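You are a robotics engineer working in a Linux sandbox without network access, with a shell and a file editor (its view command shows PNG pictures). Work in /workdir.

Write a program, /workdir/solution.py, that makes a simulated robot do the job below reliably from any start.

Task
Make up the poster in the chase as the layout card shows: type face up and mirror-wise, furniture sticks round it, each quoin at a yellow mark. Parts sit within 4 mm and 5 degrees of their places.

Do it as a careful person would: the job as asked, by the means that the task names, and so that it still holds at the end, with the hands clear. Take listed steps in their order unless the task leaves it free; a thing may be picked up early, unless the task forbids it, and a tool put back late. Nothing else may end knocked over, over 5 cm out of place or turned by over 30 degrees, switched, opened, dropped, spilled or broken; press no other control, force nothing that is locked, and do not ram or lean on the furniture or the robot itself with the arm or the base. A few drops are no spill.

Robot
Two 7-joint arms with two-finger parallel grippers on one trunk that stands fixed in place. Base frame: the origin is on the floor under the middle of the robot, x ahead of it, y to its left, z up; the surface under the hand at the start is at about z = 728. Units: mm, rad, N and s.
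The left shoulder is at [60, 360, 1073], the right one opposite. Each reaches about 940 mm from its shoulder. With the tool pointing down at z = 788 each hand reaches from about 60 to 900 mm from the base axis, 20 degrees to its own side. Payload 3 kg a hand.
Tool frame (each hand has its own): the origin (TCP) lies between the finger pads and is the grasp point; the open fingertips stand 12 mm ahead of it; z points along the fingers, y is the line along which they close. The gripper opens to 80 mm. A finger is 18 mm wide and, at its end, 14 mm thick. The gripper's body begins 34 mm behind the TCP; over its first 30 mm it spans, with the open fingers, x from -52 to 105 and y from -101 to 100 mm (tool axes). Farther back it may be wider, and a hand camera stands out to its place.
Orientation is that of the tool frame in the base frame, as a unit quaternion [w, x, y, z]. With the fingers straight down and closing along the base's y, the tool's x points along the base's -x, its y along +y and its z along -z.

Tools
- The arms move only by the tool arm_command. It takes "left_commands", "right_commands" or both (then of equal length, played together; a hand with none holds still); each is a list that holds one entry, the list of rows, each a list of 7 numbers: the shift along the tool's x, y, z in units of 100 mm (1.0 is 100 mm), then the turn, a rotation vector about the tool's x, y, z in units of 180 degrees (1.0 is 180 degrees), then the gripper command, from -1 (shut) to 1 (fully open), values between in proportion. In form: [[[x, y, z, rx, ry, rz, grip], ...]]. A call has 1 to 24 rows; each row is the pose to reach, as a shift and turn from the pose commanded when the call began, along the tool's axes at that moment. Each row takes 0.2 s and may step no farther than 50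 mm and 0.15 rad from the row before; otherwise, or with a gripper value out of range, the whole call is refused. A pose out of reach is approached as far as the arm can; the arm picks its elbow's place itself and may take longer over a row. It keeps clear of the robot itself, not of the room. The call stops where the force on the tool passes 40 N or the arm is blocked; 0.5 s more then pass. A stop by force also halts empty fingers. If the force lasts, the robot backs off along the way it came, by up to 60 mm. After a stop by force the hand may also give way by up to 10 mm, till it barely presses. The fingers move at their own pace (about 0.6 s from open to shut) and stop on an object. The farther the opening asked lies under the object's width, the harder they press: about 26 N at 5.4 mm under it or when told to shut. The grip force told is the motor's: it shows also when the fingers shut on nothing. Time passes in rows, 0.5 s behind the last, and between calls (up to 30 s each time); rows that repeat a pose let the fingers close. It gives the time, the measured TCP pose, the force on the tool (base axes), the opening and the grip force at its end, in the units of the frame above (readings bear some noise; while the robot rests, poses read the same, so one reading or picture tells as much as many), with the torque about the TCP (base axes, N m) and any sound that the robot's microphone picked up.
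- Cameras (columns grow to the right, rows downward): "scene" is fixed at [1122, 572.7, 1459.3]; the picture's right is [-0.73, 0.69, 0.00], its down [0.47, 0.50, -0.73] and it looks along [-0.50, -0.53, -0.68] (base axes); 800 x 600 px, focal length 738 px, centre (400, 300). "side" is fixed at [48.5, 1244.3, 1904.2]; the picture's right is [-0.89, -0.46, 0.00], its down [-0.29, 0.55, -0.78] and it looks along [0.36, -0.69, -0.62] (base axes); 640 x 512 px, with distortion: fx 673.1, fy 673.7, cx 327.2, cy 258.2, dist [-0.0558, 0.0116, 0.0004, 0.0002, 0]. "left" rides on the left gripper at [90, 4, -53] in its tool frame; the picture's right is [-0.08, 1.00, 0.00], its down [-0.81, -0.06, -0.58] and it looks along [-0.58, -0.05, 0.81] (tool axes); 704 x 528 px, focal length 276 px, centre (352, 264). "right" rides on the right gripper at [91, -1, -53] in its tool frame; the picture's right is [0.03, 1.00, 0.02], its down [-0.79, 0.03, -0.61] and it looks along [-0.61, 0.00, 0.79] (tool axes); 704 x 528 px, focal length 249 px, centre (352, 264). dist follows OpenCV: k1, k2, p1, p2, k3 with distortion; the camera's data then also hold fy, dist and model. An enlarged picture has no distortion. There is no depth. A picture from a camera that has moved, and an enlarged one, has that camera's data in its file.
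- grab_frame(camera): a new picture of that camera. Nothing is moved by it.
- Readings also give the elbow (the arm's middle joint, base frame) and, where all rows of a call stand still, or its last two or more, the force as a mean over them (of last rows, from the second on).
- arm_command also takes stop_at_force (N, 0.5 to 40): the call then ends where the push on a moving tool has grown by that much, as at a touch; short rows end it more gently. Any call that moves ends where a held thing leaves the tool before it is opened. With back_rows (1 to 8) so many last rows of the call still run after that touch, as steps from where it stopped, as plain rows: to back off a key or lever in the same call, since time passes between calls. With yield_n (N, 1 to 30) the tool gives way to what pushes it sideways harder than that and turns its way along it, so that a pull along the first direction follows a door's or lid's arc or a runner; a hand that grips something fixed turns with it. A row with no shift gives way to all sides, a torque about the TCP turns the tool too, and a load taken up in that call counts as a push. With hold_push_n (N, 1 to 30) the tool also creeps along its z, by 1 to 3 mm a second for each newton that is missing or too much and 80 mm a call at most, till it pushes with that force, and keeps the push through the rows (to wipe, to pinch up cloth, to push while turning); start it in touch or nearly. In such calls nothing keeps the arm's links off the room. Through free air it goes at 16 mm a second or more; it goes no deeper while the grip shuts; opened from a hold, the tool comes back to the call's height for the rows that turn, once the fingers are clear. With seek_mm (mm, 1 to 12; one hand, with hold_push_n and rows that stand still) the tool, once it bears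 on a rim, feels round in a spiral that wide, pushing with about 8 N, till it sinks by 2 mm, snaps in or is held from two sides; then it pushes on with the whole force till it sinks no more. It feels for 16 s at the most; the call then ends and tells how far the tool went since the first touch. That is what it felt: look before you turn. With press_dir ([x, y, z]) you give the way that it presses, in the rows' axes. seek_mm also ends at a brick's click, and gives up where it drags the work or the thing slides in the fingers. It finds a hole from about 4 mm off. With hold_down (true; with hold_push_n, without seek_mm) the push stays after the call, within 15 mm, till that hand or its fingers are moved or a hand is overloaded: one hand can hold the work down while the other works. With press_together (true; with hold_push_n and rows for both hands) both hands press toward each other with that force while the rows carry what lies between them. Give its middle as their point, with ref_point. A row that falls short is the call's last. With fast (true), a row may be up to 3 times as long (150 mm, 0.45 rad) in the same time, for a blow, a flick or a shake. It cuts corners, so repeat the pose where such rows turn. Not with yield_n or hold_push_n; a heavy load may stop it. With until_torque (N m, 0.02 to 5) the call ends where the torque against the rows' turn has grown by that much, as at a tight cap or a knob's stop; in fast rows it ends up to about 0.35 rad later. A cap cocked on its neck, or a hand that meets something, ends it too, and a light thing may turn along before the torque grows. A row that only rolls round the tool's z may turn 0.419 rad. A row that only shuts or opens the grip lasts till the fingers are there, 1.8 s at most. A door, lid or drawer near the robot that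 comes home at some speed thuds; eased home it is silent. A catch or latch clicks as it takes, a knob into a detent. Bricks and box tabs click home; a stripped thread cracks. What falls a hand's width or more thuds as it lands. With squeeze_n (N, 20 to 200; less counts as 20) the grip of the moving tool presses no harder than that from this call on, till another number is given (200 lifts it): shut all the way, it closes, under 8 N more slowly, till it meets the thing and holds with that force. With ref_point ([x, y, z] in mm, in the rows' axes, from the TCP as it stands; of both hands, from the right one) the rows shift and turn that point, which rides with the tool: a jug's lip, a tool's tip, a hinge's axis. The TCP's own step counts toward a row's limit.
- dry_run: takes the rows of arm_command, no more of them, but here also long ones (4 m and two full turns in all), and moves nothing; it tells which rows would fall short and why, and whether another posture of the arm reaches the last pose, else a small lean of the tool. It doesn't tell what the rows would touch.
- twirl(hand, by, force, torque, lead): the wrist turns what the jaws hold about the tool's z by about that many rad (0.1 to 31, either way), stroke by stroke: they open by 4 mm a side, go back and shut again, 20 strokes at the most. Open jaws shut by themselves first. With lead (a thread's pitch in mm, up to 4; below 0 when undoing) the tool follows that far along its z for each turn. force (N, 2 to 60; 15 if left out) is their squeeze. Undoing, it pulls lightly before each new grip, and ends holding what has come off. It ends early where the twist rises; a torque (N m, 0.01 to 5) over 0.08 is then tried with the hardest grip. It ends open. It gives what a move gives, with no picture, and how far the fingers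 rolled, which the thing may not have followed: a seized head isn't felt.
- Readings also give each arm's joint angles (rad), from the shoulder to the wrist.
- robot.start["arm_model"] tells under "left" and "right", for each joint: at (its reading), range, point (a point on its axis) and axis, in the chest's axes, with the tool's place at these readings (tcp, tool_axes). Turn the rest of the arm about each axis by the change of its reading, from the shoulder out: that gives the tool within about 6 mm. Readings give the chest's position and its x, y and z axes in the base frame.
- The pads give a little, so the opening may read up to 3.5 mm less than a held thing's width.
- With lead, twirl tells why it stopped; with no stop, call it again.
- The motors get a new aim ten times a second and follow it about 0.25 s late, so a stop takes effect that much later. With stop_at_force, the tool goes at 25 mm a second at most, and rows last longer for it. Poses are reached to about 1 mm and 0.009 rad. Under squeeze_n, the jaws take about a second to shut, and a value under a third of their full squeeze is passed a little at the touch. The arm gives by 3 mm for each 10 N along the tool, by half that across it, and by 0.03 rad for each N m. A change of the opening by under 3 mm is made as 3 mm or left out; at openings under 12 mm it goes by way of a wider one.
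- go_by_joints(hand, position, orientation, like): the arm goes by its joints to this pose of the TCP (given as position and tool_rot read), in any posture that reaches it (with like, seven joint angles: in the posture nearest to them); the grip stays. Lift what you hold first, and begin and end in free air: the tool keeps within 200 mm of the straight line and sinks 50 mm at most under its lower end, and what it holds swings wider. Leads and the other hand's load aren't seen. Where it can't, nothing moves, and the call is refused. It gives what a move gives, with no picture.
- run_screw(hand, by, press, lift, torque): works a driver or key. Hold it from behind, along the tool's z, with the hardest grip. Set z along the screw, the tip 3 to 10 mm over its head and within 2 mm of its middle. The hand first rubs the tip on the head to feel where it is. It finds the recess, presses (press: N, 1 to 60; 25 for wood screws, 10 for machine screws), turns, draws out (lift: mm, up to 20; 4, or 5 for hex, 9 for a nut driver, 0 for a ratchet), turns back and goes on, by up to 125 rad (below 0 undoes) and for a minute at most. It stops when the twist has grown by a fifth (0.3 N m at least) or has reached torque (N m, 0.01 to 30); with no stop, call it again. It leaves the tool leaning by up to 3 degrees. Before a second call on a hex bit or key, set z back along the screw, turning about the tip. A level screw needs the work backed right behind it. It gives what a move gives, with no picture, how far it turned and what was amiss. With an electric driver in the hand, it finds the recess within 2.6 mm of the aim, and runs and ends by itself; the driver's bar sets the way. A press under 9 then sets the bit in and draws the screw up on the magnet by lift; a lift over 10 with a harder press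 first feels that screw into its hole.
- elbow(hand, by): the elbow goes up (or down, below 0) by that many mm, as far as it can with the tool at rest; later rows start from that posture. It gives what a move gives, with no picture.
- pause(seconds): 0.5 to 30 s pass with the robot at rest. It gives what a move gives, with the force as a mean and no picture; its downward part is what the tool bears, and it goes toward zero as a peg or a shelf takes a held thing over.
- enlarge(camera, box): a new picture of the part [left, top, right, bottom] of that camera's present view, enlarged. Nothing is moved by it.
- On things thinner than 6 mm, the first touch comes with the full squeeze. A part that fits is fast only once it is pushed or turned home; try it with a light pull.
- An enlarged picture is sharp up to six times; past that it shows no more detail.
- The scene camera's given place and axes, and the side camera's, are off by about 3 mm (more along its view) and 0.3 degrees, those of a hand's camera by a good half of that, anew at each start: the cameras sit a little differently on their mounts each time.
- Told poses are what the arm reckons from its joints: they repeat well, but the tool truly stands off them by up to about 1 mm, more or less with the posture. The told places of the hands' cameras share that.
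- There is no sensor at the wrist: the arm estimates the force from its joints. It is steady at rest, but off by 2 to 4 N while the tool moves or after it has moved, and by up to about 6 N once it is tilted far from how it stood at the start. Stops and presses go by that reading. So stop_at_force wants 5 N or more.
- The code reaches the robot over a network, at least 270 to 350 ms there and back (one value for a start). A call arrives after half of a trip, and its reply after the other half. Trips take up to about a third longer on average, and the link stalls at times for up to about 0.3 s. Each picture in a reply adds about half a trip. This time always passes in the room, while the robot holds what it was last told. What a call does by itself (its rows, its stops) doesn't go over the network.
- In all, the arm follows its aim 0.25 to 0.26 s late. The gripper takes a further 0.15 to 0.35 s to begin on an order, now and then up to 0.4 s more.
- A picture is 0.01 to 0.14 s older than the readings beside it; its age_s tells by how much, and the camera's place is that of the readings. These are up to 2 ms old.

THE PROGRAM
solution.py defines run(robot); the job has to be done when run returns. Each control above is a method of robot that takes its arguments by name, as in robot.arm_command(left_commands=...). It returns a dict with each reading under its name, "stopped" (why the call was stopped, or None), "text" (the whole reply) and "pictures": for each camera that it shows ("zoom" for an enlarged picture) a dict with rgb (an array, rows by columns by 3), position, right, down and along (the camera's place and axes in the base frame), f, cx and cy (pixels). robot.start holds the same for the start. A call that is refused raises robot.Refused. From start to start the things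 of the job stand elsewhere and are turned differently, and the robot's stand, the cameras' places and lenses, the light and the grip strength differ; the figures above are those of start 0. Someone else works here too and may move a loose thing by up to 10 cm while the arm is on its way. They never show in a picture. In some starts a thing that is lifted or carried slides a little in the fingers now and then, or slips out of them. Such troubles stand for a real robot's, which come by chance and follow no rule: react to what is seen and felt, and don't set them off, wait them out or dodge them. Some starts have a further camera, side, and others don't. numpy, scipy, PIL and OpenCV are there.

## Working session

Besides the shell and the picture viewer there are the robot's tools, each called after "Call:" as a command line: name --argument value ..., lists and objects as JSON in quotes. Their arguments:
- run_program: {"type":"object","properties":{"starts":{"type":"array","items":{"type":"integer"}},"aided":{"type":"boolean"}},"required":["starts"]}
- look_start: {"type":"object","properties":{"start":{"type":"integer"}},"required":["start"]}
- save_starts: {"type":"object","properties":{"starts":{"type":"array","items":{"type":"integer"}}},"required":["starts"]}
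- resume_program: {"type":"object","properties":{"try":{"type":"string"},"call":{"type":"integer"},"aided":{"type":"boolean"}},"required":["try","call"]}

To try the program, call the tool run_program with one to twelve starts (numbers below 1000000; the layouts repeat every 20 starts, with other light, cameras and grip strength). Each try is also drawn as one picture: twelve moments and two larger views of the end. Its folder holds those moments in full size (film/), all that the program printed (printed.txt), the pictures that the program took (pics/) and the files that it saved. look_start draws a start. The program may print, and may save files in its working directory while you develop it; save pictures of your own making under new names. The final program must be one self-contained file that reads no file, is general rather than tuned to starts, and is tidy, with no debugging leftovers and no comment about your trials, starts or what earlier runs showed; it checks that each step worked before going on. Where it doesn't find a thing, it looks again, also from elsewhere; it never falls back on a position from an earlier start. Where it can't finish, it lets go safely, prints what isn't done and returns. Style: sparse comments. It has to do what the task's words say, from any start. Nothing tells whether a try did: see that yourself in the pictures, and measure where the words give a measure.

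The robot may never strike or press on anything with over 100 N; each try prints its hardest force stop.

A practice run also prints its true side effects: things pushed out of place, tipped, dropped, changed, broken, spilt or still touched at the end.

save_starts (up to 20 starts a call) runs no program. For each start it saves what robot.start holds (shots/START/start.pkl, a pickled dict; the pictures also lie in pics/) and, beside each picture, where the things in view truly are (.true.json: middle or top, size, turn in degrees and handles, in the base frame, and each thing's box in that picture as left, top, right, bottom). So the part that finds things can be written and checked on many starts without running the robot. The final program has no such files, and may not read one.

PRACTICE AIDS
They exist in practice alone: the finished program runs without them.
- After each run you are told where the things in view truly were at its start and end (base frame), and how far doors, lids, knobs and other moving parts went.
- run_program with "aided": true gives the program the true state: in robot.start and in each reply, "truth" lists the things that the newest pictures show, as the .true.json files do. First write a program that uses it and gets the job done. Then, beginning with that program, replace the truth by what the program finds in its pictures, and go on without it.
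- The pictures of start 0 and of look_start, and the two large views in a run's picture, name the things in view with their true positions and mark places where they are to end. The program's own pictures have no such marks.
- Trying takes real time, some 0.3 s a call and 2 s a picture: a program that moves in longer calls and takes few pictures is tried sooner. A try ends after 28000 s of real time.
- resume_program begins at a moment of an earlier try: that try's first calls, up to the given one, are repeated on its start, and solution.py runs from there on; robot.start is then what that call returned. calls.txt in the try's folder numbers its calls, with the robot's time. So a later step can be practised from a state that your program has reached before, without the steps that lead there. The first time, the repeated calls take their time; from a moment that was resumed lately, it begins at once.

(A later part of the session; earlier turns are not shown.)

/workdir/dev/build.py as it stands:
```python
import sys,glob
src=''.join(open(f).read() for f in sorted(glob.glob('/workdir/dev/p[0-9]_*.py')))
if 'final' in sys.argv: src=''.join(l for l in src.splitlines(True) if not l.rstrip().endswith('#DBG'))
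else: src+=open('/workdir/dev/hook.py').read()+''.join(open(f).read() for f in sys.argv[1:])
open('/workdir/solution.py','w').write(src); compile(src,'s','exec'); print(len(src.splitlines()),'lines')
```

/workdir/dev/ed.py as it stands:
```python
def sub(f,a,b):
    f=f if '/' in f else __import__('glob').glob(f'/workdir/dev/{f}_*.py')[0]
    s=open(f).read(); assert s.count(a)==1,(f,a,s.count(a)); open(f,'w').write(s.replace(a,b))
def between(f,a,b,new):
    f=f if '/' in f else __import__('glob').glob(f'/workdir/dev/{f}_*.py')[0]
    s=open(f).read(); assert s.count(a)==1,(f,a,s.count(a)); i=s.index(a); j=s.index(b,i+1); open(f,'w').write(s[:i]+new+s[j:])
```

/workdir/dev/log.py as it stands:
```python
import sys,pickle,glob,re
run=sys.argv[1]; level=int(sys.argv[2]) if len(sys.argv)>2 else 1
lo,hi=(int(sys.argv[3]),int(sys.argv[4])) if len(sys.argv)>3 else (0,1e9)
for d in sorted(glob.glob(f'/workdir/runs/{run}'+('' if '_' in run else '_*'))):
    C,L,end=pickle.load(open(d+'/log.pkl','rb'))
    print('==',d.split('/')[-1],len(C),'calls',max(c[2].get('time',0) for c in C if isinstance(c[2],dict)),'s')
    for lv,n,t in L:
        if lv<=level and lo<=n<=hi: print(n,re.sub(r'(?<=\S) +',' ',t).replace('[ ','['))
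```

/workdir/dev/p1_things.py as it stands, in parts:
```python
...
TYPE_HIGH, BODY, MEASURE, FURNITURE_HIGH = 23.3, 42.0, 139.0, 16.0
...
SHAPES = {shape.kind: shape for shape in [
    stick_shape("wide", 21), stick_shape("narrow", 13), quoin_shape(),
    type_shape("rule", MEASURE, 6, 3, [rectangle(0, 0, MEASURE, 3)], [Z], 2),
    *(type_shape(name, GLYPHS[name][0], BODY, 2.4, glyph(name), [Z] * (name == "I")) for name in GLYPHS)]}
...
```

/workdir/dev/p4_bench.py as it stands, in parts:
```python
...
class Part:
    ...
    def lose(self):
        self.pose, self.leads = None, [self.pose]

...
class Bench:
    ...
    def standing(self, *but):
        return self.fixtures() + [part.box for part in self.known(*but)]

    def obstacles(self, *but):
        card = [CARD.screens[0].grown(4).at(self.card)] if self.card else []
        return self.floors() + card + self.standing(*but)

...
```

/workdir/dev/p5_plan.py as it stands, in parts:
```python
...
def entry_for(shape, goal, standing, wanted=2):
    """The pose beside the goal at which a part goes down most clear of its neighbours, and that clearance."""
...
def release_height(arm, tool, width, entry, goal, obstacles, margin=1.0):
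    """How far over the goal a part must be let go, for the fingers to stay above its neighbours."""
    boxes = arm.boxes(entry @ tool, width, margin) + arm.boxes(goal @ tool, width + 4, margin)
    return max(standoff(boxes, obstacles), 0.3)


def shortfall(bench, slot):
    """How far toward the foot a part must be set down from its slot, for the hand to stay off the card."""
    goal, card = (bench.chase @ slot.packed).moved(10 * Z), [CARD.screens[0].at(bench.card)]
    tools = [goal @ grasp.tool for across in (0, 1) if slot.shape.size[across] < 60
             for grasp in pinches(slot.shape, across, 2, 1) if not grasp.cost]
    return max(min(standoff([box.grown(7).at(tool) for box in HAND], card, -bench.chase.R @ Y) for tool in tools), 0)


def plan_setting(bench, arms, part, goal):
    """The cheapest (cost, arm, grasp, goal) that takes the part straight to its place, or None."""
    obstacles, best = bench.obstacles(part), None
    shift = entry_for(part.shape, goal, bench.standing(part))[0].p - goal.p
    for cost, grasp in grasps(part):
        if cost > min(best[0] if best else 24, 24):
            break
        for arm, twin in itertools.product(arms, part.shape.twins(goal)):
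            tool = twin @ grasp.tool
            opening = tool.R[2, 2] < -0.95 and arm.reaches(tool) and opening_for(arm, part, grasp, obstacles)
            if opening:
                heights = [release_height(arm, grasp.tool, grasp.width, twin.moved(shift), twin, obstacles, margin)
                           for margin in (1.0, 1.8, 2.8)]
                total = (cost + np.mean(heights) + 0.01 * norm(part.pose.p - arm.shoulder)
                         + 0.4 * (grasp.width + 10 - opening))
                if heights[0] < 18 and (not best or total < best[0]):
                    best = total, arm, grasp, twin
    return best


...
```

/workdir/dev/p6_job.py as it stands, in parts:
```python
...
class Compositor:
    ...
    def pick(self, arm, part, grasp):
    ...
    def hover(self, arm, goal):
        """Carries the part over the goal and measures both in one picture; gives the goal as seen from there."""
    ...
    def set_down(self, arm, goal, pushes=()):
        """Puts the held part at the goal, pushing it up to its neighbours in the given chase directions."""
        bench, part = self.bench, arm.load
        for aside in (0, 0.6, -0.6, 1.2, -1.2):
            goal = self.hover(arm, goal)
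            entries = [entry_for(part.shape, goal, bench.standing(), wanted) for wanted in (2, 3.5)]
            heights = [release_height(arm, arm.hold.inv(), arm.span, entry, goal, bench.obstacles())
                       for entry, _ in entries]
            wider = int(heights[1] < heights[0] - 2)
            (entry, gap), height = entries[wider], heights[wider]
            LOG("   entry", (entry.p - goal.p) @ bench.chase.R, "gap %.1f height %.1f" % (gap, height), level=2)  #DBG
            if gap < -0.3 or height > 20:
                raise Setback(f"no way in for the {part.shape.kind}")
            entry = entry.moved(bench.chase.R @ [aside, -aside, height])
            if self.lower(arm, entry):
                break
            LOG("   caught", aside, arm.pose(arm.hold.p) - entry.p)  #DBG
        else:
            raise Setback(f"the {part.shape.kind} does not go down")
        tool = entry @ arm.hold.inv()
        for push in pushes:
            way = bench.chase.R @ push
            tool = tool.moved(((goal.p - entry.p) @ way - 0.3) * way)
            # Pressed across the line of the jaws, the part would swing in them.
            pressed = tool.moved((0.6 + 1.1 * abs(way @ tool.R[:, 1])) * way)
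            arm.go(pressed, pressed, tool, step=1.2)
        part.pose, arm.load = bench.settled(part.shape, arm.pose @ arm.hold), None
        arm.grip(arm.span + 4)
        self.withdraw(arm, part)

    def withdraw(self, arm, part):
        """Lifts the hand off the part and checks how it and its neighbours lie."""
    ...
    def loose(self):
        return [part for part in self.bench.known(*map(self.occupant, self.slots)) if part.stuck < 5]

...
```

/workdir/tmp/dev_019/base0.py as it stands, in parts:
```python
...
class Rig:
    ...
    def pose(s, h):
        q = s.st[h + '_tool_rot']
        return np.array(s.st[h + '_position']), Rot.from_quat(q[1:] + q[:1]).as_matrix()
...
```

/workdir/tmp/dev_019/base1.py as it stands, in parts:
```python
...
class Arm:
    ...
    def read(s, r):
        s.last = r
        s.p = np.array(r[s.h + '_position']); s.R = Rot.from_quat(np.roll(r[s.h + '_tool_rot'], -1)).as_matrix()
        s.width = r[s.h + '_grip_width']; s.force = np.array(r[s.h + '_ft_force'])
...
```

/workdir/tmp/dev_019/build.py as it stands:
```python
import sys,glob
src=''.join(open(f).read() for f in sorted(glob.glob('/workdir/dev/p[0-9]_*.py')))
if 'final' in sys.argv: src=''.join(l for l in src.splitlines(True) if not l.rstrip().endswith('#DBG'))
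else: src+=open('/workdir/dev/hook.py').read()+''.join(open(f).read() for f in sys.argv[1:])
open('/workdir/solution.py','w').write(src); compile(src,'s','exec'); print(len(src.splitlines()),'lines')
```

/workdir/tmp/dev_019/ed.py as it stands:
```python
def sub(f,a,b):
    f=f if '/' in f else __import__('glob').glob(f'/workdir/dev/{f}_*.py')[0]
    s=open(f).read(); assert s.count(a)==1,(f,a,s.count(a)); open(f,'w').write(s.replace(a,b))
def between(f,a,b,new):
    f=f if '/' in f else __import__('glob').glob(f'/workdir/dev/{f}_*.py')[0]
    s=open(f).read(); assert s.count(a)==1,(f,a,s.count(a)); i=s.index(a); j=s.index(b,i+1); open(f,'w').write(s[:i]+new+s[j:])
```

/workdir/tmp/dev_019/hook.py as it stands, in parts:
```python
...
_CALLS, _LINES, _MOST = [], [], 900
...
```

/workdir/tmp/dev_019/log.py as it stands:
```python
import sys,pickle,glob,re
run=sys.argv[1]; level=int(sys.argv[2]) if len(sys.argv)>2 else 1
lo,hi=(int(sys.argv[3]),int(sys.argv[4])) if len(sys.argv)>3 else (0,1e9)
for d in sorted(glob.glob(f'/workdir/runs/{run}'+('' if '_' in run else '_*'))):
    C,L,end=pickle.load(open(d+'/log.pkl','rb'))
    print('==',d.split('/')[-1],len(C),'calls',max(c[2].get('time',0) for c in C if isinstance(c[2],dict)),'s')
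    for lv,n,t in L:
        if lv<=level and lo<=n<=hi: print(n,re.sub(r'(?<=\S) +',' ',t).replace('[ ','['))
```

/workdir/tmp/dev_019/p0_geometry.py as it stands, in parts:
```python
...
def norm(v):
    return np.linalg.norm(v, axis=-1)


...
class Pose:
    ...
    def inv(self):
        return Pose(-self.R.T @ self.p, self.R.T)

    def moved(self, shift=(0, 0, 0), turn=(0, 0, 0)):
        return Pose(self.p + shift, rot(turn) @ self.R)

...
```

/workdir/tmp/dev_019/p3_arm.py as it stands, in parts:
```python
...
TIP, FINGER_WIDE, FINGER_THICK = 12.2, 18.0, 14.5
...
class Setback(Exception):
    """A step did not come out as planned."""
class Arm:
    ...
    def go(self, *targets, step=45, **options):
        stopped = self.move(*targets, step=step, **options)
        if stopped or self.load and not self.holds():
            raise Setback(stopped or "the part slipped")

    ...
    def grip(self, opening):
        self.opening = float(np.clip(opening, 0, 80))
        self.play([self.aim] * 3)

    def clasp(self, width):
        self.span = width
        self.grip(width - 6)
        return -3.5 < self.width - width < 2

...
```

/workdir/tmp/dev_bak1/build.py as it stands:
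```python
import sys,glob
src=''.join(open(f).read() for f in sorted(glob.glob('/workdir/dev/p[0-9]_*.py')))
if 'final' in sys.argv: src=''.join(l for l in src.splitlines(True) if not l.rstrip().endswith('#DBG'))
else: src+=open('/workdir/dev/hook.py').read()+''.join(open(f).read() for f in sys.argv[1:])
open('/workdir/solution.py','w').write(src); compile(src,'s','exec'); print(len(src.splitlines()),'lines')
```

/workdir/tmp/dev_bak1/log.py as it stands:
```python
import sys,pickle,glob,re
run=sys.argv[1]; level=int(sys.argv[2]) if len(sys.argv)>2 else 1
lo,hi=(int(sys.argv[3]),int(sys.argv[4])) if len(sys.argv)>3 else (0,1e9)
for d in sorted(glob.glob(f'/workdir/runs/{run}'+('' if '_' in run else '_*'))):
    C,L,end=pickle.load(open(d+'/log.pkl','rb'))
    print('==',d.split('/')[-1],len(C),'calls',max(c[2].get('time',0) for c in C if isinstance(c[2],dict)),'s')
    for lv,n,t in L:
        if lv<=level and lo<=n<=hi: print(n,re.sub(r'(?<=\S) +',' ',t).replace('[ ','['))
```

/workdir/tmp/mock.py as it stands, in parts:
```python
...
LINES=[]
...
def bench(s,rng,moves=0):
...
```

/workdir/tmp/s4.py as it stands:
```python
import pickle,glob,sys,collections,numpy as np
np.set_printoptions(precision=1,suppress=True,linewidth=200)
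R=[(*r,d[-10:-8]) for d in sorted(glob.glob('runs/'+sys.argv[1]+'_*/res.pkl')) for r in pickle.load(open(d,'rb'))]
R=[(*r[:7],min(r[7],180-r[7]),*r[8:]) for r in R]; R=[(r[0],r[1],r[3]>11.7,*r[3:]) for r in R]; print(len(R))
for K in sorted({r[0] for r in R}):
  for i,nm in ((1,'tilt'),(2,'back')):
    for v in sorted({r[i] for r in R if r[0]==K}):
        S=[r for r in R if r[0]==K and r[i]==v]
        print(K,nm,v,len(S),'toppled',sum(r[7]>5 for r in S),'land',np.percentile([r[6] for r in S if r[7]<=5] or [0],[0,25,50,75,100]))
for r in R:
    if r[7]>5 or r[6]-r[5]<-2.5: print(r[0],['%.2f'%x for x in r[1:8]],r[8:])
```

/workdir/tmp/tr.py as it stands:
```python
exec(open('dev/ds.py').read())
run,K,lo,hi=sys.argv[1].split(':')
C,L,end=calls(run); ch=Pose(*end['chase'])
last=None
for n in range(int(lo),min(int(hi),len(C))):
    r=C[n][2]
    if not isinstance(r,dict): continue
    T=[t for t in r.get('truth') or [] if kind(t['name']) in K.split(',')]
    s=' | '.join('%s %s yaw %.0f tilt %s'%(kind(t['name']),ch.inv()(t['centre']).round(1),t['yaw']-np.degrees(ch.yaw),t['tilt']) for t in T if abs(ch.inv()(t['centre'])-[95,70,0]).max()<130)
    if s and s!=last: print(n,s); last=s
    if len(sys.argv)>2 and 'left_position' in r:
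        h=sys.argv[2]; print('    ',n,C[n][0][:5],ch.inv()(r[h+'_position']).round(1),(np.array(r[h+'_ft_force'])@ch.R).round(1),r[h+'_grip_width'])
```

Call:
run_program --starts '[78,64,65]' --aided true

```text
start 78: the program ran to its end; ended at 2425 s after 1154 calls; force stops 6, the hardest at 50 N; side effects: none; picture: runs/023_start78/film.png
truly, at the start (base frame, mm): wide furniture stick middle [781.0, -110.0, 735.0], turned -78.0 degrees; wide furniture stick middle [626.0, -118.0, 735.0], turned 99.0 degrees; poster letter t middle [553.0, 288.0, 739.0], turned -93.0 degrees; poster letter n middle [442.0, 34.0, 739.0], turned 112.0 degrees; poster letter i middle [447.0, -109.0, 739.0], turned 158.0 degrees; poster letter r middle [537.0, 449.0, 739.0], turned -3.0 degrees; poster letter p middle [753.0, 342.0, 739.0], turned -19.0 degrees; star ornament middle [666.0, 354.0, 739.0], turned 62.0 degrees; poster letter e middle [586.0, 361.0, 739.0], turned -74.0 degrees; poster letter l middle [703.0, 419.0, 739.0], turned -53.0 degrees; poster letter a middle [403.0, 334.0, 739.0], turned 29.0 degrees; poster letter s middle [539.0, 520.0, 739.0], turned -73.0 degrees; thick brass rule middle [570.0, -122.0, 739.0], turned 115.0 degrees; narrow furniture stick middle [662.0, -66.0, 735.0], turned -87.0 degrees; narrow furniture stick middle [525.0, -128.0, 735.0], turned -75.0 degrees; poster quoin middle [464.0, 432.0, 736.0], turned -89.0 degrees
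truly, at the end (base frame, mm): wide furniture stick middle [654.0, 141.0, 741.0], turned 95.0 degrees; wide furniture stick middle [587.0, 215.0, 741.0], turned 5.0 degrees; poster letter t middle [617.0, 193.0, 745.0], turned -85.0 degrees; poster letter n middle [620.0, 162.0, 745.0], turned -85.0 degrees; poster letter i middle [623.0, 138.0, 745.0], turned -85.0 degrees; poster letter r middle [627.0, 86.0, 745.0], turned -85.0 degrees; poster letter p middle [640.0, -58.0, 739.0], turned -90.0 degrees; star ornament middle [666.0, 354.0, 739.0], turned 62.0 degrees; poster letter e middle [586.0, 361.0, 739.0], turned -74.0 degrees; poster letter l middle [703.0, 419.0, 739.0], turned -53.0 degrees; poster letter a middle [403.0, 334.0, 739.0], turned 29.0 degrees; poster letter s middle [539.0, 520.0, 739.0], turned -73.0 degrees; thick brass rule middle [570.0, -122.0, 739.0], turned 115.0 degrees; narrow furniture stick middle [441.0, 20.0, 735.0], turned -90.0 degrees; narrow furniture stick middle [525.0, -128.0, 735.0], turned -75.0 degrees; poster quoin middle [464.0, 432.0, 736.0], turned -89.0 degrees
Not done: sort R, rule, sort star, sort E, sort L, sort A, sort S, foot stick, right stick, foot quoin, right quoin

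start 64: the program ran to its end; ended at 3169 s after 1429 calls; force stops 11, the hardest at 84 N; side effects: none; picture: runs/023_start64/film.png
truly, at the start (base frame, mm): wide furniture stick middle [756.0, -233.0, 730.0], turned -92.0 degrees; wide furniture stick middle [556.0, -285.0, 730.0], turned 105.0 degrees; poster letter t middle [796.0, 24.0, 734.0], turned -163.0 degrees; poster letter n middle [566.0, 307.0, 734.0], turned 95.0 degrees; poster letter i middle [579.0, 200.0, 734.0], turned -125.0 degrees; poster letter r middle [671.0, 239.0, 734.0], turned 126.0 degrees; poster letter p middle [502.0, 424.0, 734.0], turned -71.0 degrees; star ornament middle [462.0, 281.0, 734.0], turned -99.0 degrees; poster letter e middle [484.0, 202.0, 734.0], turned -147.0 degrees; poster letter l middle [467.0, -276.0, 734.0], turned 78.0 degrees; poster letter a middle [774.0, 272.0, 734.0], turned 150.0 degrees; poster letter s middle [500.0, -193.0, 734.0], turned 177.0 degrees; thick brass rule middle [697.0, -360.0, 734.0], turned 19.0 degrees; narrow furniture stick middle [606.0, -244.0, 730.0], turned -97.0 degrees; narrow furniture stick middle [686.0, -193.0, 730.0], turned -100.0 degrees; poster quoin middle [671.0, 415.0, 731.0], turned -90.0 degrees
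truly, at the end (base frame, mm): wide furniture stick middle [645.0, 38.0, 736.0], turned 110.0 degrees; wide furniture stick middle [562.0, 94.0, 736.0], turned -160.0 degrees; poster letter t middle [596.0, 80.0, 740.0], turned -70.0 degrees; poster letter n middle [607.0, 51.0, 740.0], turned -70.0 degrees; poster letter i middle [615.0, 28.0, 740.0], turned -70.0 degrees; poster letter r middle [623.0, 6.0, 740.0], turned -70.0 degrees; poster letter p middle [634.0, -23.0, 740.0], turned -70.0 degrees; star ornament middle [462.0, 281.0, 734.0], turned -99.0 degrees; poster letter e middle [484.0, 202.0, 734.0], turned -147.0 degrees; poster letter l middle [467.0, -276.0, 734.0], turned 78.0 degrees; poster letter a middle [774.0, 272.0, 734.0], turned 150.0 degrees; poster letter s middle [500.0, -193.0, 734.0], turned 177.0 degrees; thick brass rule middle [697.0, -360.0, 734.0], turned 19.0 degrees; narrow furniture stick middle [600.0, -200.0, 730.0], turned 60.0 degrees; narrow furniture stick middle [686.0, -193.0, 730.0], turned -100.0 degrees; poster quoin middle [671.0, 415.0, 731.0], turned -90.0 degrees
Not done: rule, sort star, sort E, sort L, sort A, sort S, foot stick, right stick, foot quoin, right quoin

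start 65: the program ran to its end; ended at 2763 s after 1288 calls; force stops 6, the hardest at 60 N; side effects: none; picture: runs/023_start65/film.png
truly, at the start (base frame, mm): wide furniture stick middle [612.0, -258.0, 741.0], turned 110.0 degrees; wide furniture stick middle [563.0, -309.0, 741.0], turned 91.0 degrees; poster letter t middle [640.0, 208.0, 745.0], turned 76.0 degrees; poster letter n middle [783.0, 262.0, 745.0], turned -41.0 degrees; poster letter i middle [521.0, 266.0, 745.0], turned 86.0 degrees; poster letter r middle [602.0, 288.0, 745.0], turned 32.0 degrees; poster letter p middle [750.0, 178.0, 745.0], turned -2.0 degrees; star ornament middle [442.0, -241.0, 745.0], turned 20.0 degrees; poster letter e middle [519.0, 422.0, 745.0], turned -126.0 degrees; poster letter l middle [438.0, 326.0, 745.0], turned 114.0 degrees; poster letter a middle [452.0, -164.0, 745.0], turned 66.0 degrees; poster letter s middle [436.0, 234.0, 745.0], turned -92.0 degrees; thick brass rule middle [770.0, 1.0, 745.0], turned -62.0 degrees; narrow furniture stick middle [755.0, -164.0, 741.0], turned 90.0 degrees; narrow furniture stick middle [691.0, -256.0, 741.0], turned 82.0 degrees; poster quoin middle [488.0, 358.0, 742.0], turned 159.0 degrees
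truly, at the end (base frame, mm): wide furniture stick middle [661.0, -14.0, 747.0], turned -76.0 degrees; wide furniture stick middle [584.0, 51.0, 747.0], turned 14.0 degrees; poster letter t middle [617.0, 33.0, 751.0], turned -76.0 degrees; poster letter n middle [624.0, 3.0, 751.0], turned -76.0 degrees; poster letter i middle [630.0, -21.0, 751.0], turned 104.0 degrees; poster letter r middle [642.0, -74.0, 751.0], turned -77.0 degrees; poster letter p middle [635.0, -43.0, 751.0], turned -76.0 degrees; star ornament middle [442.0, -241.0, 745.0], turned 20.0 degrees; poster letter e middle [519.0, 422.0, 745.0], turned -126.0 degrees; poster letter l middle [438.0, 326.0, 745.0], turned 114.0 degrees; poster letter a middle [452.0, -164.0, 745.0], turned 66.0 degrees; poster letter s middle [436.0, 234.0, 745.0], turned -92.0 degrees; thick brass rule middle [770.0, 1.0, 745.0], turned -62.0 degrees; narrow furniture stick middle [439.0, -40.0, 741.0], turned 90.0 degrees; narrow furniture stick middle [691.0, -256.0, 741.0], turned 82.0 degrees; poster quoin middle [488.0, 358.0, 742.0], turned 159.0 degrees
Not done: rule, sort star, sort E, sort L, sort A, sort S, foot stick, right stick, foot quoin, right quoin
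```

```bash
cd /workdir; python3 tmp/s4.py 023
```

```text
27
narrow tilt 0 27 toppled 0 land [-4.6 -2.7 -2.  -1.1  0.1]
narrow back False 12 toppled 0 land [-4.3 -2.7 -2.1 -0.7 -0.1]
narrow back True 15 toppled 0 land [-4.6 -2.9 -2.  -1.7  0.1]
```

```bash
cd /workdir && cat > tmp/f_exp2.py <<'E'
_RES=[]
_ST={}
_MOST=2600
def _true(kind,near):
    T=[t for t in _CALLS[-1][2].get('truth') or [] if kind in t['name']]
    return min(T,key=lambda t:norm(np.array(t['centre'])-near))
def _exp(self,slot):
    b=self.bench; self.tries.clear()
    rng=_ST.setdefault('rng',np.random.default_rng(int(abs(b.card.p[1]))))
    K=KINDS[len(_RES)*len(KINDS)//NEXP]; sh=SHAPES[K]; w,H=sh.size[1:]
    part=[p for p in self.loose() if p.shape is sh][0]
    _,arm,grasp,goal=plan_setting(b,self.arms,part,b.chase@Pose([96,71,H/2]))
    self.pick(arm,part,grasp)
    goal=self.hover(arm,goal)
    x,y=b.chase.R.T[:2]
    R=(goal@grasp.tool).R
    while KINDS[len(_RES)*len(KINDS)//NEXP]==K:
        tilt,h=variant(K,rng); hh=h+rng.uniform(-.5,.5)
        tool=goal.moved(hh*Z,tilt*x)@arm.hold.inv()
        arm.go(tool.moved(2*Z),tool,step=12)
        t0=_true(K,goal.p)
        part.pose,arm.load=goal,None
        arm.grip(arm.span+4)
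        t=_true(K,goal.p); c=np.array(t['centre'])
        _RES.append((K,tilt,h,hh,t0['tilt'],(t0['centre']-goal.p)@y,(c-goal.p)@y,t['tilt'],len(_CALLS)))
        _pickle.dump(_RES,open('res.pkl','wb'))
        if len(_RES)>=NEXP: raise KeyboardInterrupt
        if 5<t['tilt']<175:
            self.withdraw(arm,part); raise Setback('toppled')
        c=goal.p+(c-goal.p)@x*x+(c-goal.p)@y*y
        mid=Pose(c+(H/2-9+TIP)*Z,R)
        arm.opening=w+10
        arm.go(arm.aim,arm.aim,mid.moved(10*Z),mid,step=11)
        if not arm.clasp(w):
            arm.grip(w+10); part.lose(); raise Setback('x')
        arm.load,arm.hold,part.pose=part,mid.inv()@Pose(c,goal.R),None
    arm.go(arm.aim.moved(30*Z),step=8)
Compositor.fill=_exp
KINDS,NEXP=['narrow']*3+['rule'],360
def variant(K,rng):
    if K=='rule': return rng.choice([0,0,.02]),rng.choice([7,9.5])
    return 0,rng.choice([8,10.7,10.7,12.7,12.7])
E
python3 - <<'E'
exec(open('/workdir/dev/ed.py').read())
sub('/workdir/tmp/s4.py',"R=[(r[0],r[1],r[3]>11.7,*r[3:]) for r in R]; ","")
E
python3 dev/build.py tmp/f_exp2.py; python3 dev/log.py 023_start65 2 | grep -E "\['(P|R)'\]|sort (P|R)|tumbled (P|R)|found|refresh (P|R).*None" | head -50 | cut -c1-150
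```

```text
1793 lines
135 CHORE _exp ['sort R'] 1
135 sort R left short 0.0 [0. 0. 16.35] [602. 287. 745.]
153    set sort R [0.87 -0.18 -0.03] 0.001
153 CHORE _exp ['sort P'] 1
153 sort P left short 0.0 [0. 0. 16.35] [749. 177. 745.]
171    set sort P [0.98 -0.45 0.12] 0.001
193    refresh R [0.4 0.4] 0.34 None
193 CHORE hunt ['R'] 1
199    tumbled R [0.74 0.74 0.74 0.73]
199    tumbled R [0.74 0.74 0.74 0.74]
199    tumbled R [0.74 0.74 0.74 0.74]
199    found 1 ('0.74', array([647.87, -94.92, 18.36]), array([0., 0., 1.]))
199 CHORE rearrange ['R'] 1
216 CHORE rearrange ['R'] 2
288 CHORE nudge ['sort P', 'P'] 1
303 CHORE nudge ['sort P', 'P'] 2
316 CHORE _exp ['sort R'] 1
316 SETBACK no room for the sort R
322 CHORE _exp ['sort R'] 2
322 SETBACK no room for the sort R
328 CHORE _exp ['sort R'] 3
328 SETBACK no room for the sort R
334 CHORE _exp ['sort R'] 4
334 SETBACK no room for the sort R
340 CHORE _exp ['sort R'] 5
340 SETBACK no room for the sort R
346 CHORE _exp ['sort R'] 6
346 SETBACK no room for the sort R
352 CHORE _exp ['sort R'] 7
352 SETBACK no room for the sort R
358 CHORE _exp ['sort R'] 8
358 SETBACK no room for the sort R
364 CHORE _exp ['sort R'] 9
364 SETBACK no room for the sort R
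370 CHORE _exp ['sort R'] 10
370 SETBACK no room for the sort R
376 CHORE _exp ['sort R'] 11
376 SETBACK no room for the sort R
382 CHORE _exp ['sort R'] 12
382 SETBACK no room for the sort R
409    refresh P [0.25 0.24] 0.23 None
409 CHORE hunt ['P'] 1
415    tumbled P [0.81 0.81 0.8 0.8 ]
415    found 1 ('0.81', array([648.15, -95.61, 17.8 ]), array([-0., 0., 1.]))
415 CHORE rearrange ['P'] 1
481 CHORE hunt ['P'] 1
487    tumbled P [0.85 0.85 0.85 0.85]
487    found 1 ('0.85', array([560.94, -360.39, 12.28]), array([-0., -0., 1.]))
509 CHORE _exp ['sort R'] 1
509 sort R right short 0.0 [0. 0. 16.35] [600. -219. 745.]
```

Call:
run_program --starts '[64]' --aided true

```text
start 64: the program ran to its end; ended at 3034 s after 1600 calls; force stops 0; side effects: none; picture: runs/024_start64/film.png
truly, at the start (base frame, mm): wide furniture stick middle [756.0, -233.0, 730.0], turned -92.0 degrees; wide furniture stick middle [556.0, -285.0, 730.0], turned 105.0 degrees; poster letter t middle [796.0, 24.0, 734.0], turned -163.0 degrees; poster letter n middle [566.0, 307.0, 734.0], turned 95.0 degrees; poster letter i middle [579.0, 200.0, 734.0], turned -125.0 degrees; poster letter r middle [671.0, 239.0, 734.0], turned 126.0 degrees; poster letter p middle [502.0, 424.0, 734.0], turned -71.0 degrees; star ornament middle [462.0, 281.0, 734.0], turned -99.0 degrees; poster letter e middle [484.0, 202.0, 734.0], turned -147.0 degrees; poster letter l middle [467.0, -276.0, 734.0], turned 78.0 degrees; poster letter a middle [774.0, 272.0, 734.0], turned 150.0 degrees; poster letter s middle [500.0, -193.0, 734.0], turned 177.0 degrees; thick brass rule middle [697.0, -360.0, 734.0], turned 19.0 degrees; narrow furniture stick middle [606.0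, -244.0, 730.0], turned -97.0 degrees; narrow furniture stick middle [686.0, -193.0, 730.0], turned -100.0 degrees; poster quoin middle [671.0, 415.0, 731.0], turned -90.0 degrees
truly, at the end (base frame, mm): wide furniture stick middle [756.0, -233.0, 730.0], turned -92.0 degrees; wide furniture stick middle [556.0, -285.0, 730.0], turned 105.0 degrees; poster letter t middle [796.0, 24.0, 734.0], turned -163.0 degrees; poster letter n middle [566.0, 307.0, 734.0], turned 95.0 degrees; poster letter i middle [579.0, 200.0, 734.0], turned -125.0 degrees; poster letter r middle [671.0, 239.0, 734.0], turned 126.0 degrees; poster letter p middle [502.0, 424.0, 734.0], turned -71.0 degrees; star ornament middle [462.0, 281.0, 734.0], turned -99.0 degrees; poster letter e middle [484.0, 202.0, 734.0], turned -147.0 degrees; poster letter l middle [467.0, -276.0, 734.0], turned 78.0 degrees; poster letter a middle [774.0, 272.0, 734.0], turned 150.0 degrees; poster letter s middle [500.0, -193.0, 734.0], turned 177.0 degrees; thick brass rule middle [697.0, -360.0, 734.0], turned 19.0 degrees; narrow furniture stick middle [601.0, 420.0, 739.0], turned 0.0 degrees; narrow furniture stick middle [686.0, -193.0, 730.0], turned -100.0 degrees; poster quoin middle [671.0, 415.0, 731.0], turned -90.0 degrees
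BUG
BUG
BUG
BUG
BUG
BUG
BUG
BUG
BUG
BUG
BUG
BUG
BUG
BUG
BUG
BUG
BUG
BUG
BUG
BUG
BUG
BUG
BUG
BUG
BUG
BUG
BUG
BUG
BUG
BUG
BUG
BUG
BUG
BUG
Not done: left stick, head stick, sort T, sort N, sort I, sort R, sort P, rule, sort star, sort E, sort L, sort A, sort S, foot stick, right stick, foot quoin, right quoin
```

```bash
cd /workdir; python3 tmp/s4.py 024
```

```text
61
narrow tilt 0 61 toppled 3 land [-1.4 -0.3  0.   0.3  1. ]
narrow back 8.0 12 toppled 0 land [-0.4 -0.1  0.2  0.3  0.6]
narrow back 10.7 23 toppled 2 land [-1.1 -0.3  0.1  0.3  1. ]
narrow back 12.7 26 toppled 1 land [-1.4 -0.3 -0.   0.3  1. ]
narrow ['0.00', '10.70', '10.62', '1.00', '-0.65', '-6.98', '39.00'] (140, '64')
narrow ['0.00', '10.70', '10.79', '180.00', '-0.08', '6.24', '40.00'] (1241, '64')
narrow ['0.00', '12.70', '12.98', '0.00', '0.26', '-13.30', '90.00'] (1333, '64')
```

```bash
cd /workdir && python3 dev/log.py 024_start64 1 135 330 | cut -c1-170 | head -70; python3 tmp/tr.py 024_start64:narrow:138:150; python3 dev/log.py 024_start64 1 | grep -A12 -m1 BUG | cut -c1-160
```

```text
== 024_start64 1601 calls 3033.3 s
142    refresh narrow [0. 0.] -0.04 None
142 SETBACK toppled
142 CHORE hunt ['narrow'] 1
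148    found 1 ('0.81', array([569.83, 18.6 , 14.1 ]), array([0., 1., -0.]))
148 CHORE inspect [] 1
154 CHORE rearrange ['narrow'] 1
166    handover [0.4 0.77 -1.48]
174 CHORE lay_aside ['left'] 1
174    aside narrow [0. 0. -1.] [720. 140. 729.89]
196 BUG Traceback (most recent call last):
  File "solution.py", line 1677, in attempt
    action(*arguments)
    ~~~~~~^^^^^^^^^^^^
  File "solution.py", line 1775, in _exp
    t=_true(K,goal.p); c=np.array(t['centre'])
  File "solution.py", line 1757, in _true
    return min(T,key=lambda t:norm(np.array(t['centre'])-near))
ValueError: min() iterable argument is empty

196 SETBACK min() iterable argument is empty
197 CHORE inspect [] 1
203 CHORE rearrange ['narrow'] 1
210 CHORE lay_aside ['left'] 1
210    aside narrow [0. 0. -1.] [720. 140. 729.89]
230 BUG Traceback (most recent call last):
  File "solution.py", line 1677, in attempt
    action(*arguments)
    ~~~~~~^^^^^^^^^^^^
  File "solution.py", line 1775, in _exp
    t=_true(K,goal.p); c=np.array(t['centre'])
  File "solution.py", line 1757, in _true
    return min(T,key=lambda t:norm(np.array(t['centre'])-near))
ValueError: min() iterable argument is empty

230 SETBACK min() iterable argument is empty
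231 CHORE inspect [] 1
237 CHORE rearrange ['narrow'] 1
244 CHORE lay_aside ['left'] 1
244    aside narrow [0. 0. -1.] [720. 140. 729.89]
264 BUG Traceback (most recent call last):
  File "solution.py", line 1677, in attempt
    action(*arguments)
    ~~~~~~^^^^^^^^^^^^
  File "solution.py", line 1775, in _exp
    t=_true(K,goal.p); c=np.array(t['centre'])
  File "solution.py", line 1757, in _true
    return min(T,key=lambda t:norm(np.array(t['centre'])-near))
ValueError: min() iterable argument is empty

264 SETBACK min() iterable argument is empty
265 CHORE inspect [] 1
271 CHORE rearrange ['narrow'] 1
278 CHORE lay_aside ['left'] 1
278    aside narrow [0. 0. -1.] [720. 140. 729.89]
302 BUG Traceback (most recent call last):
  File "solution.py", line 1677, in attempt
    action(*arguments)
    ~~~~~~^^^^^^^^^^^^
  File "solution.py", line 1775, in _exp
    t=_true(K,goal.p); c=np.array(t['centre'])
  File "solution.py", line 1757, in _true
    return min(T,key=lambda t:norm(np.array(t['centre'])-near))
ValueError: min() iterable argument is empty

302 SETBACK min() iterable argument is empty
303 CHORE inspect [] 1
309 CHORE rearrange ['narrow'] 1
316 CHORE lay_aside ['left'] 1
316    aside narrow [0. 0. -1.] [720. 140. 729.89]
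138 narrow [96.7 69.7 18.5] yaw 179 tilt 1
139 narrow [96.4 63.4  9.5] yaw 179 tilt 39
140 narrow [96.8 55.8  6.5] yaw 179 tilt 90
196 BUG Traceback (most recent call last):
  File "solution.py", line 1677, in attempt
    action(*arguments)
    ~~~~~~^^^^^^^^^^^^
  File "solution.py", line 1775, in _exp
    t=_true(K,goal.p); c=np.array(t['centre'])
  File "solution.py", line 1757, in _true
    return min(T,key=lambda t:norm(np.array(t['centre'])-near))
ValueError: min() iterable argument is empty

196 SETBACK min() iterable argument is empty
197 CHORE inspect [] 1
203 CHORE rearrange ['narrow'] 1Traceback (most recent call last):
  File "/workdir/dev/log.py", line 8, in <module>
    if lv<=level and lo<=n<=hi: print(n,re.sub(r'(?<=\S) +',' ',t).replace('[ ','['))
                                ~~~~~^^^^^^^^^^^^^^^^^^^^^^^^^^^^^^^^^^^^^^^^^^^^^^^^
BrokenPipeError: [Errno 32] Broken pipe
```

```bash
cd /workdir && python3 dev/log.py 024_start64 1 1330 1480 | cut -c1-170 | grep -v "^ \|^$" | head -50
```

```text
== 024_start64 1601 calls 3033.3 s
1335    refresh narrow [0. 0.] 0.22 None
1335 SETBACK toppled
1335 CHORE hunt ['narrow'] 1
1341    found 1 ('0.80', array([570.59, 19.27, 12.98]), array([0., -1., -0.]))
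1341 CHORE inspect [] 1
1347 CHORE rearrange ['narrow'] 1
1360    handover [0.6 0.63 -1.31]
1368 CHORE lay_aside ['left'] 1
1368    aside narrow [0. 0. -1.] [720. 140. 729.89]
1392 BUG Traceback (most recent call last):
ValueError: min() iterable argument is empty
1392 SETBACK min() iterable argument is empty
1393 CHORE inspect [] 1
1399 CHORE rearrange ['narrow'] 1
1406 CHORE lay_aside ['left'] 1
1406    aside narrow [0. 0. -1.] [720. 140. 729.89]
1430 BUG Traceback (most recent call last):
ValueError: min() iterable argument is empty
1430 SETBACK min() iterable argument is empty
1431 CHORE inspect [] 1
1437 CHORE rearrange ['narrow'] 1
1444 CHORE lay_aside ['left'] 1
1444    aside narrow [0. 0. -1.] [720. 140. 729.89]
1468 BUG Traceback (most recent call last):
ValueError: min() iterable argument is empty
1468 SETBACK min() iterable argument is empty
1469 CHORE inspect [] 1
1475 CHORE rearrange ['narrow'] 1
```

```bash
cd /workdir && python3 - <<'E'
exec(open('/workdir/dev/ed.py').read())
f='/workdir/tmp/f_exp2.py'
sub(f,"    return min(T,key=lambda t:norm(np.array(t['centre'])-near))","    T=[t for t in T if norm(np.array(t['centre'])-near)<60]\n    return T[0] if T else dict(centre=near,tilt=-1)")
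sub(f,"    _,arm,grasp,goal=plan_setting(","    global grasps\n    g0=grasps; grasps=lambda p:[e for e in g0(p) if abs(e[1].tool.p[0])>50]\n    _,arm,grasp,goal=plan_setting(")
sub(f,"    self.pick(arm,part,grasp)\n","    grasps=g0\n    self.pick(arm,part,grasp)\n")
sub(f,"tool=goal.moved(hh*Z,tilt*x)@arm.hold.inv()","u=goal.R[:,0]*np.sign(grasp.tool.p[0]); a=hh/115.5\n        tool=goal.moved((69.5*a+tilt)*Z,np.cross(u,Z)*a)@arm.hold.inv()")
sub(f,"mid=Pose(c+(H/2-9+TIP)*Z,R)","mid=Pose(c+55*u+(H/2-9+TIP)*Z,R)")
between(f,"KINDS,NEXP=","    if K=='rule'","KINDS,NEXP=['narrow'],300\ndef variant(K,rng):\n    return rng.choice([-.5,.7]),17.3\n")
E
python3 dev/build.py tmp/f_exp2.py
```

```text
1799 lines
```

Call:
run_program --starts '[64]' --aided true

```text
start 64: the program ran to its end; ended at 2742 s after 1407 calls; force stops 0; side effects: none; picture: runs/025_start64/film.png
truly, at the start (base frame, mm): wide furniture stick middle [756.0, -233.0, 730.0], turned -92.0 degrees; wide furniture stick middle [556.0, -285.0, 730.0], turned 105.0 degrees; poster letter t middle [796.0, 24.0, 734.0], turned -163.0 degrees; poster letter n middle [566.0, 307.0, 734.0], turned 95.0 degrees; poster letter i middle [579.0, 200.0, 734.0], turned -125.0 degrees; poster letter r middle [671.0, 239.0, 734.0], turned 126.0 degrees; poster letter p middle [502.0, 424.0, 734.0], turned -71.0 degrees; star ornament middle [462.0, 281.0, 734.0], turned -99.0 degrees; poster letter e middle [484.0, 202.0, 734.0], turned -147.0 degrees; poster letter l middle [467.0, -276.0, 734.0], turned 78.0 degrees; poster letter a middle [774.0, 272.0, 734.0], turned 150.0 degrees; poster letter s middle [500.0, -193.0, 734.0], turned 177.0 degrees; thick brass rule middle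 [697.0, -360.0, 734.0], turned 19.0 degrees; narrow furniture stick middle [606.0, -244.0, 730.0], turned -97.0 degrees; narrow furniture stick middle [686.0, -193.0, 730.0], turned -100.0 degrees; poster quoin middle [671.0, 415.0, 731.0], turned -90.0 degrees
truly, at the end (base frame, mm): wide furniture stick middle [756.0, -233.0, 730.0], turned -92.0 degrees; wide furniture stick middle [556.0, -285.0, 730.0], turned 105.0 degrees; poster letter t middle [796.0, 24.0, 734.0], turned -163.0 degrees; poster letter n middle [566.0, 307.0, 734.0], turned 95.0 degrees; poster letter i middle [579.0, 200.0, 734.0], turned -125.0 degrees; poster letter r middle [671.0, 239.0, 734.0], turned 126.0 degrees; poster letter p middle [502.0, 424.0, 734.0], turned -71.0 degrees; star ornament middle [462.0, 281.0, 734.0], turned -99.0 degrees; poster letter e middle [484.0, 202.0, 734.0], turned -147.0 degrees; poster letter l middle [467.0, -276.0, 734.0], turned 78.0 degrees; poster letter a middle [774.0, 272.0, 734.0], turned 150.0 degrees; poster letter s middle [500.0, -193.0, 734.0], turned 177.0 degrees; thick brass rule middle [697.0, -360.0, 734.0], turned 19.0 degrees; narrow furniture stick middle [606.0, -244.0, 730.0], turned -97.0 degrees; narrow furniture stick middle [584.0, 25.0, 736.0], turned 111.0 degrees; poster quoin middle [671.0, 415.0, 731.0], turned -90.0 degrees
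CRASH
```

```bash
cd /workdir; python3 tmp/s4.py 025
```

```text
300
narrow tilt -0.5 153 toppled 1 land [-1.6 -0.3  0.   0.2  1.2]
narrow tilt 0.7 147 toppled 2 land [-2.8 -0.7  0.   0.2  1.6]
narrow back 17.3 300 toppled 3 land [-2.8 -0.5  0.   0.2  1.6]
narrow ['0.70', '17.30', '17.22', '9.00', '0.33', '-13.84', '90.00'] (140, '64')
narrow ['-0.50', '17.30', '17.38', '172.00', '-0.92', '13.35', '90.00'] (411, '64')
narrow ['0.70', '17.30', '17.41', '171.00', '0.34', '-14.76', '90.00'] (847, '64')
```

```bash
cd /workdir && python3 - <<'E'
exec(open('/workdir/dev/ed.py').read())
sub('p5','''def shortfall(bench, slot):''','''def dipped(arm, tool, width, goal, obstacles):
    """The goal tilted so that a stick held at one end is let go with the other on the bed."""
    offset = tool(TIP * Z)[0]
    if abs(offset) < 30:
        return goal
    slope = release_height(arm, tool, width, goal, goal, obstacles) / (abs(offset) + (MEASURE - FINGER_WIDE) / 2)
    return goal.moved(turn=np.sign(offset) * slope * np.cross(goal.R[:, 0], Z))


def shortfall(bench, slot):''')
between('p5',"                heights = [release_height(arm, grasp.tool","                if heights[0] < 18","""                rest = dipped(arm, grasp.tool, grasp.width, twin, obstacles)
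                heights = [release_height(arm, grasp.tool, grasp.width, rest.moved(shift), rest, obstacles, margin)
                           for margin in (1.0, 1.8, 2.8)]
                # A narrow stick that falls far may bounce onto its side.
                bounce = 1.2 * max(heights[0] - 7.7, 0) * (part.shape.kind == "narrow")
                total = (cost + np.mean(heights) + bounce + 0.01 * norm(part.pose.p - arm.shoulder)
                         + 0.4 * (grasp.width + 10 - opening))
""")
between('p6',"            entries = [entry_for(part.shape, goal","            wider = ","""            rest = dipped(arm, arm.hold.inv(), arm.span, goal, bench.obstacles())
            entries = [entry_for(part.shape, rest, bench.standing(), wanted) for wanted in (2, 3.5)]
            heights = [release_height(arm, arm.hold.inv(), arm.span, entry, rest, bench.obstacles())
                       for entry, _ in entries]
""")
E
cat tmp/mock.py | head -80; python3 tmp/tr.py 023_start65:P,R:170:560 | awk 'NR%3==0' | cut -c1-130 | head -40
```

```text
# idealised run of the job code: no vision, exact motion
exec(open('dev/ds.py').read())
LINES=[]
def LOG(*a,level=1):
    if level<=1: LINES.append(' '.join(str(x) for x in a))
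_p=print
def print(*a): LINES.append(' '.join(str(x) for x in a))
ST=pickle.load(open('shots/0/start.pkl','rb'))
class R:
    start=ST
    class Refused(Exception): pass
JOB=[None]; STAT={}
def play(s,poses,**k):
    b=JOB[0].bench
    for q in poses[::2]+poses[-1:]:
        st,ro,be=s.posture(q)
        if st>716 or abs(ro)>2.85 or be<.3: LINES.append(f'LIMIT {s.name} {st:.0f} {ro:.2f} {be:.2f} {q.p.round()}')
        if q.p[0]>560: STAT['card']=min(STAT.get('card',99),clearance([x.at(q) for x in HAND+finger_boxes(s.opening)],[CARD.screens[0].at(b.card)]))
    s.pose=s.aim=poses[-1]; s.width=s.span if s.load else s.opening
Arm.play=play; Arm.look=lambda s,p:1
def clasp(s,w): s.span=s.width=w; s.opening=w-6; return True
Arm.clasp=clasp; Arm.wound_up=lambda s:False
Bench.refresh=lambda *a:None; Bench.refit_chase=lambda *a:True; Bench.align=lambda *a:True
Compositor.refit_hold=lambda *a:None
def hunt(s,p): p.pose=p.leads[0]; s.tries[s.hunt,p]=0
Compositor.hunt=hunt
def survey(s):
    b=s.bench
    for a in s.arms: s.park(a)
    for a in s.arms:
        n=len(s.sweep(a))
        if n<4: LINES.append(f'SWEEP {a.name} {n}')
    for arm in s.arms:
        middle=b.chase(MIDDLE); n=[]
        for turn in (0,1.4,2.8):
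            yaw=b.chase.yaw+np.pi/2-arm.side*turn
            n.append(s.overlook(arm,middle+rot_z(yaw)@[-75,0,165],yaw,.1,None))
        if not all(n): LINES.append(f'CALIB {arm.name} {n}')
        s.travel(arm,tool_pose(middle+TIP*Z,b.chase.yaw+np.pi/2-arm.side*np.pi/2))
    s.slots=forme([['T','N','I','R','P'],['star','E','L','A','S']])
    corners=np.vstack([box.corners() for box in [BED.at(b.chase)]+[p.box for p in b.known()]])
    b.ground=cv2.convexHull(corners[:,:2].astype(np.float32))
Compositor.survey=survey
B=pickle.load(open('tmp/b_all.pkl','rb'))
def bench(s,rng,moves=0):
    d=B[s]
    if not d['card']: d['card']=(np.array([836,153,d['table']]),rot_z(-np.pi/2))
    b=restore(d)[0]
    for p in b.parts:
        while not p.pose:
            q=resting(b,p.shape,Z,(rng.uniform(420,700),rng.uniform(-300,400)),rng.uniform(0,6.3))
            if clearance([p.shape.box.at(q)],b.standing())>25 and not b.in_chase(q): p.pose=q
    for _ in range(moves):
        p=b.parts[rng.integers(17)]
        for _ in range(30):
            q=p.pose.moved(rot_z(rng.uniform(0,6.3))@X*rng.uniform(30,100),Z*rng.normal(0,.3))
            if clearance([p.shape.box.at(q)],b.standing(p)+[BED.grown([0,0,20]).at(b.chase)])>6 and 360<q.p[0]<860: p.pose=q; break
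    return b
def go(b):
    LINES.clear(); STAT.clear(); job=JOB[0]=Compositor(R); job.bench=b; job.work(); return job
if __name__=='__main__':
    moves=int(sys.argv[1])
    for s in eval(sys.argv[2]):
        t0=time.time(); go(bench(s%20,np.random.default_rng(s),moves))
        L=[l for l in LINES if not l.startswith(('CHORE inspect','open','The forme','SETBACK','CHORE lay_a'))]
        L=[l for i,l in enumerate(L) if not (l.startswith('LIMIT') and i and L[i-1].startswith('LIMIT'))]
        _p(s,'%.0fs'%(time.time()-t0),'card %.1f'%STAT['card'],' | '.join(l.strip()[:60] for l in (L if len(L)<9 else L[:6]+['...']+L[-1:])))
223 R [138.2  99.3  11. ] yaw 0 tilt 0 | P [168.   99.3  11. ] yaw 0 tilt 0
238 R [137.2  99.6  11. ] yaw 0 tilt 0
422 R [168.   99.3  12. ] yaw 0 tilt 2
519 P [109.1  98.1  45. ] yaw 0 tilt 0
522 P [108.1  98.4  13. ] yaw 0 tilt 3
525 P [107.4  99.6  11.1] yaw 0 tilt 0
540 R [140.2  98.9  45. ] yaw 0 tilt 0 | P [107.4  99.6  11.1] yaw 0 tilt 0
543 R [138.   98.4  11. ] yaw 0 tilt 1 | P [107.4  99.6  11.1] yaw 0 tilt 0
```

```bash
cd /workdir && cat > tmp/m2.py <<'E'
src=open('tmp/mock.py').read().replace("if level<=1:","if level<=1 or a[0] in('foot stick','right stick') or (a[0]=='   entry' and LINES and LINES[-1].split()[1:2]==['stick']):").replace("l.strip()[:60]","l.strip().replace(' stick','').replace('  ',' ').replace('short 0.0','')[:(38 if 'entry' not in l else 99)].split('] gap')[-1]")
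exec(src)
E
(python3 tmp/m2.py 0 "range(0,10)" > tmp/m2a.txt 2>&1 & python3 tmp/m2.py 0 "range(10,20)" > tmp/m2b.txt 2>&1; wait); cat tmp/m2a.txt tmp/m2b.txt
```

```text
0 23s card 13.3 foot right  [-55.  0.  13.2] [ 574. -2 |  2.0 height 9.0 | right right  [55.  0. 11.2] [ 670. -31 |  1.1 height 6.3
1 23s card 14.9 foot right  [55.  0. 13.2] [ 473. -231 |  2.2 height 9.4 | right right  [-55.  0.  11.2] [ 521. - |  1.1 height 6.1
2 24s card 9.5 foot right  [-55.  0.  13.2] [ 554. -4 |  2.2 height 9.3 | right right  [55.  0. 11.2] [ 750. -23 |  1.1 height 6.1
3 23s card 9.6 foot right  [-55.  0.  13.2] [ 461. -3 |  2.2 height 9.2 | right right  [55.  0. 11.2] [ 748. -37 |  1.1 height 6.2
4 22s card 9.3 foot right  [55.  0. 13.2] [ 606. -245 |  2.1 height 9.1 | right right  [55.  0. 11.2] [ 686. -19 |  1.1 height 6.2
5 20s card 13.9 foot right  [-55.  0.  13.2] [ 691. -2 |  2.2 height 9.4 | right right  [-55.  0.  11.2] [ 755. - |  1.1 height 6.1
6 24s card 9.4 aside wide [0. 0. 1.] [420.  80.  735. | CHORE fill ['head'] 2 | foot right  [55.  0. 13.2] [ 551. -193 |  2.2 height 9.1 | right right  [-55.  0.  11.2] [ 633. - |  1.1 height 6.3
7 25s card 13.3 foot right  [-55.  0.  13.2] [ 505. -2 |  2.2 height 9.7 | right right  [-55.  0.  11.2] [ 584. - |  1.1 height 6.5
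8 23s card 41.7 foot right  [-55.  0.  13.2] [ 533. -2 |  2.2 height 9.4 | right right  [-55.  0.  11.2] [ 734. - |  1.1 height 6.2
9 22s card 9.3 foot left  [-55.  0.  13.2] [437. 26.  |  2.2 height 9.3 | right right  [-55.  0.  11.2] [ 647. - |  1.1 height 6.2
10 61s card 14.0 Setback: the wide is not where the fin | CHORE hunt ['wide'] 1 | CHORE fill ['head'] 2 | Setback: the wide is not where the fin | CHORE hunt ['wide'] 1 | CHORE fill ['head'] 3 | ... | Not done: head
11 22s card 7.2 foot right  [-55.  0.  13.2] [ 501. -2 |  2.2 height 9.3 | right right  [-55.  0.  11.2] [ 556. - |  1.1 height 6.1
12 24s card 19.0 foot right  [-55.  0.  13.2] [ 571. -2 |  2.2 height 9.4 | right right  [-55.  0.  11.2] [ 678. - |  1.1 height 6.1
13 24s card 22.6 foot right  [55.  0. 13.2] [ 610. -189 |  2.2 height 9.4 | right right  [-55.  0.  11.2] [ 686. - |  1.1 height 6.1
14 21s card 16.6 foot right  [55.  0. 13.2] [ 591. -299 |  2.2 height 9.2 | aside narrow [0. 0. 1.] [760.  140.  7 | CHORE fill ['right'] 2 | right left  [55.  0. 11.2] [760. 140.  |  1.1 height 6.2
15 22s card 7.2 aside wide [0. 0. 1.] [ 540.  -120.  7 | CHORE fill ['head'] 2 | slide wide [14.56 3.28 0.02] press 0   | foot right  [-55.  0.  13.2] [ 624. -1 |  2.2 height 9.4 | right right  [-55.  0.  11.2] [ 715. - |  2.2 height 0.3
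16 23s card 26.7 foot right  [-55.  0.  13.2] [ 557. -3 |  2.2 height 9.2 | right right  [-55.  0.  11.2] [ 731. - |  1.1 height 6.2
17 26s card 27.8 foot right  [-55.  0.  13.2] [ 647. -1 |  2.2 height 9.3 | right right  [-55.  0.  11.2] [ 695. - |  1.1 height 6.2
18 24s card 15.4 foot right  [-55.  0.  13.2] [ 525. -1 |  2.2 height 9.3 | right right  [55.  0. 11.2] [662. -66. |  1.1 height 6.1
19 28s card 21.7 foot right  [-55.  0.  13.2] [ 538. -3 |  2.2 height 9.4 | right right  [-55.  0.  11.2] [ 683. - |  1.1 height 6.2
```

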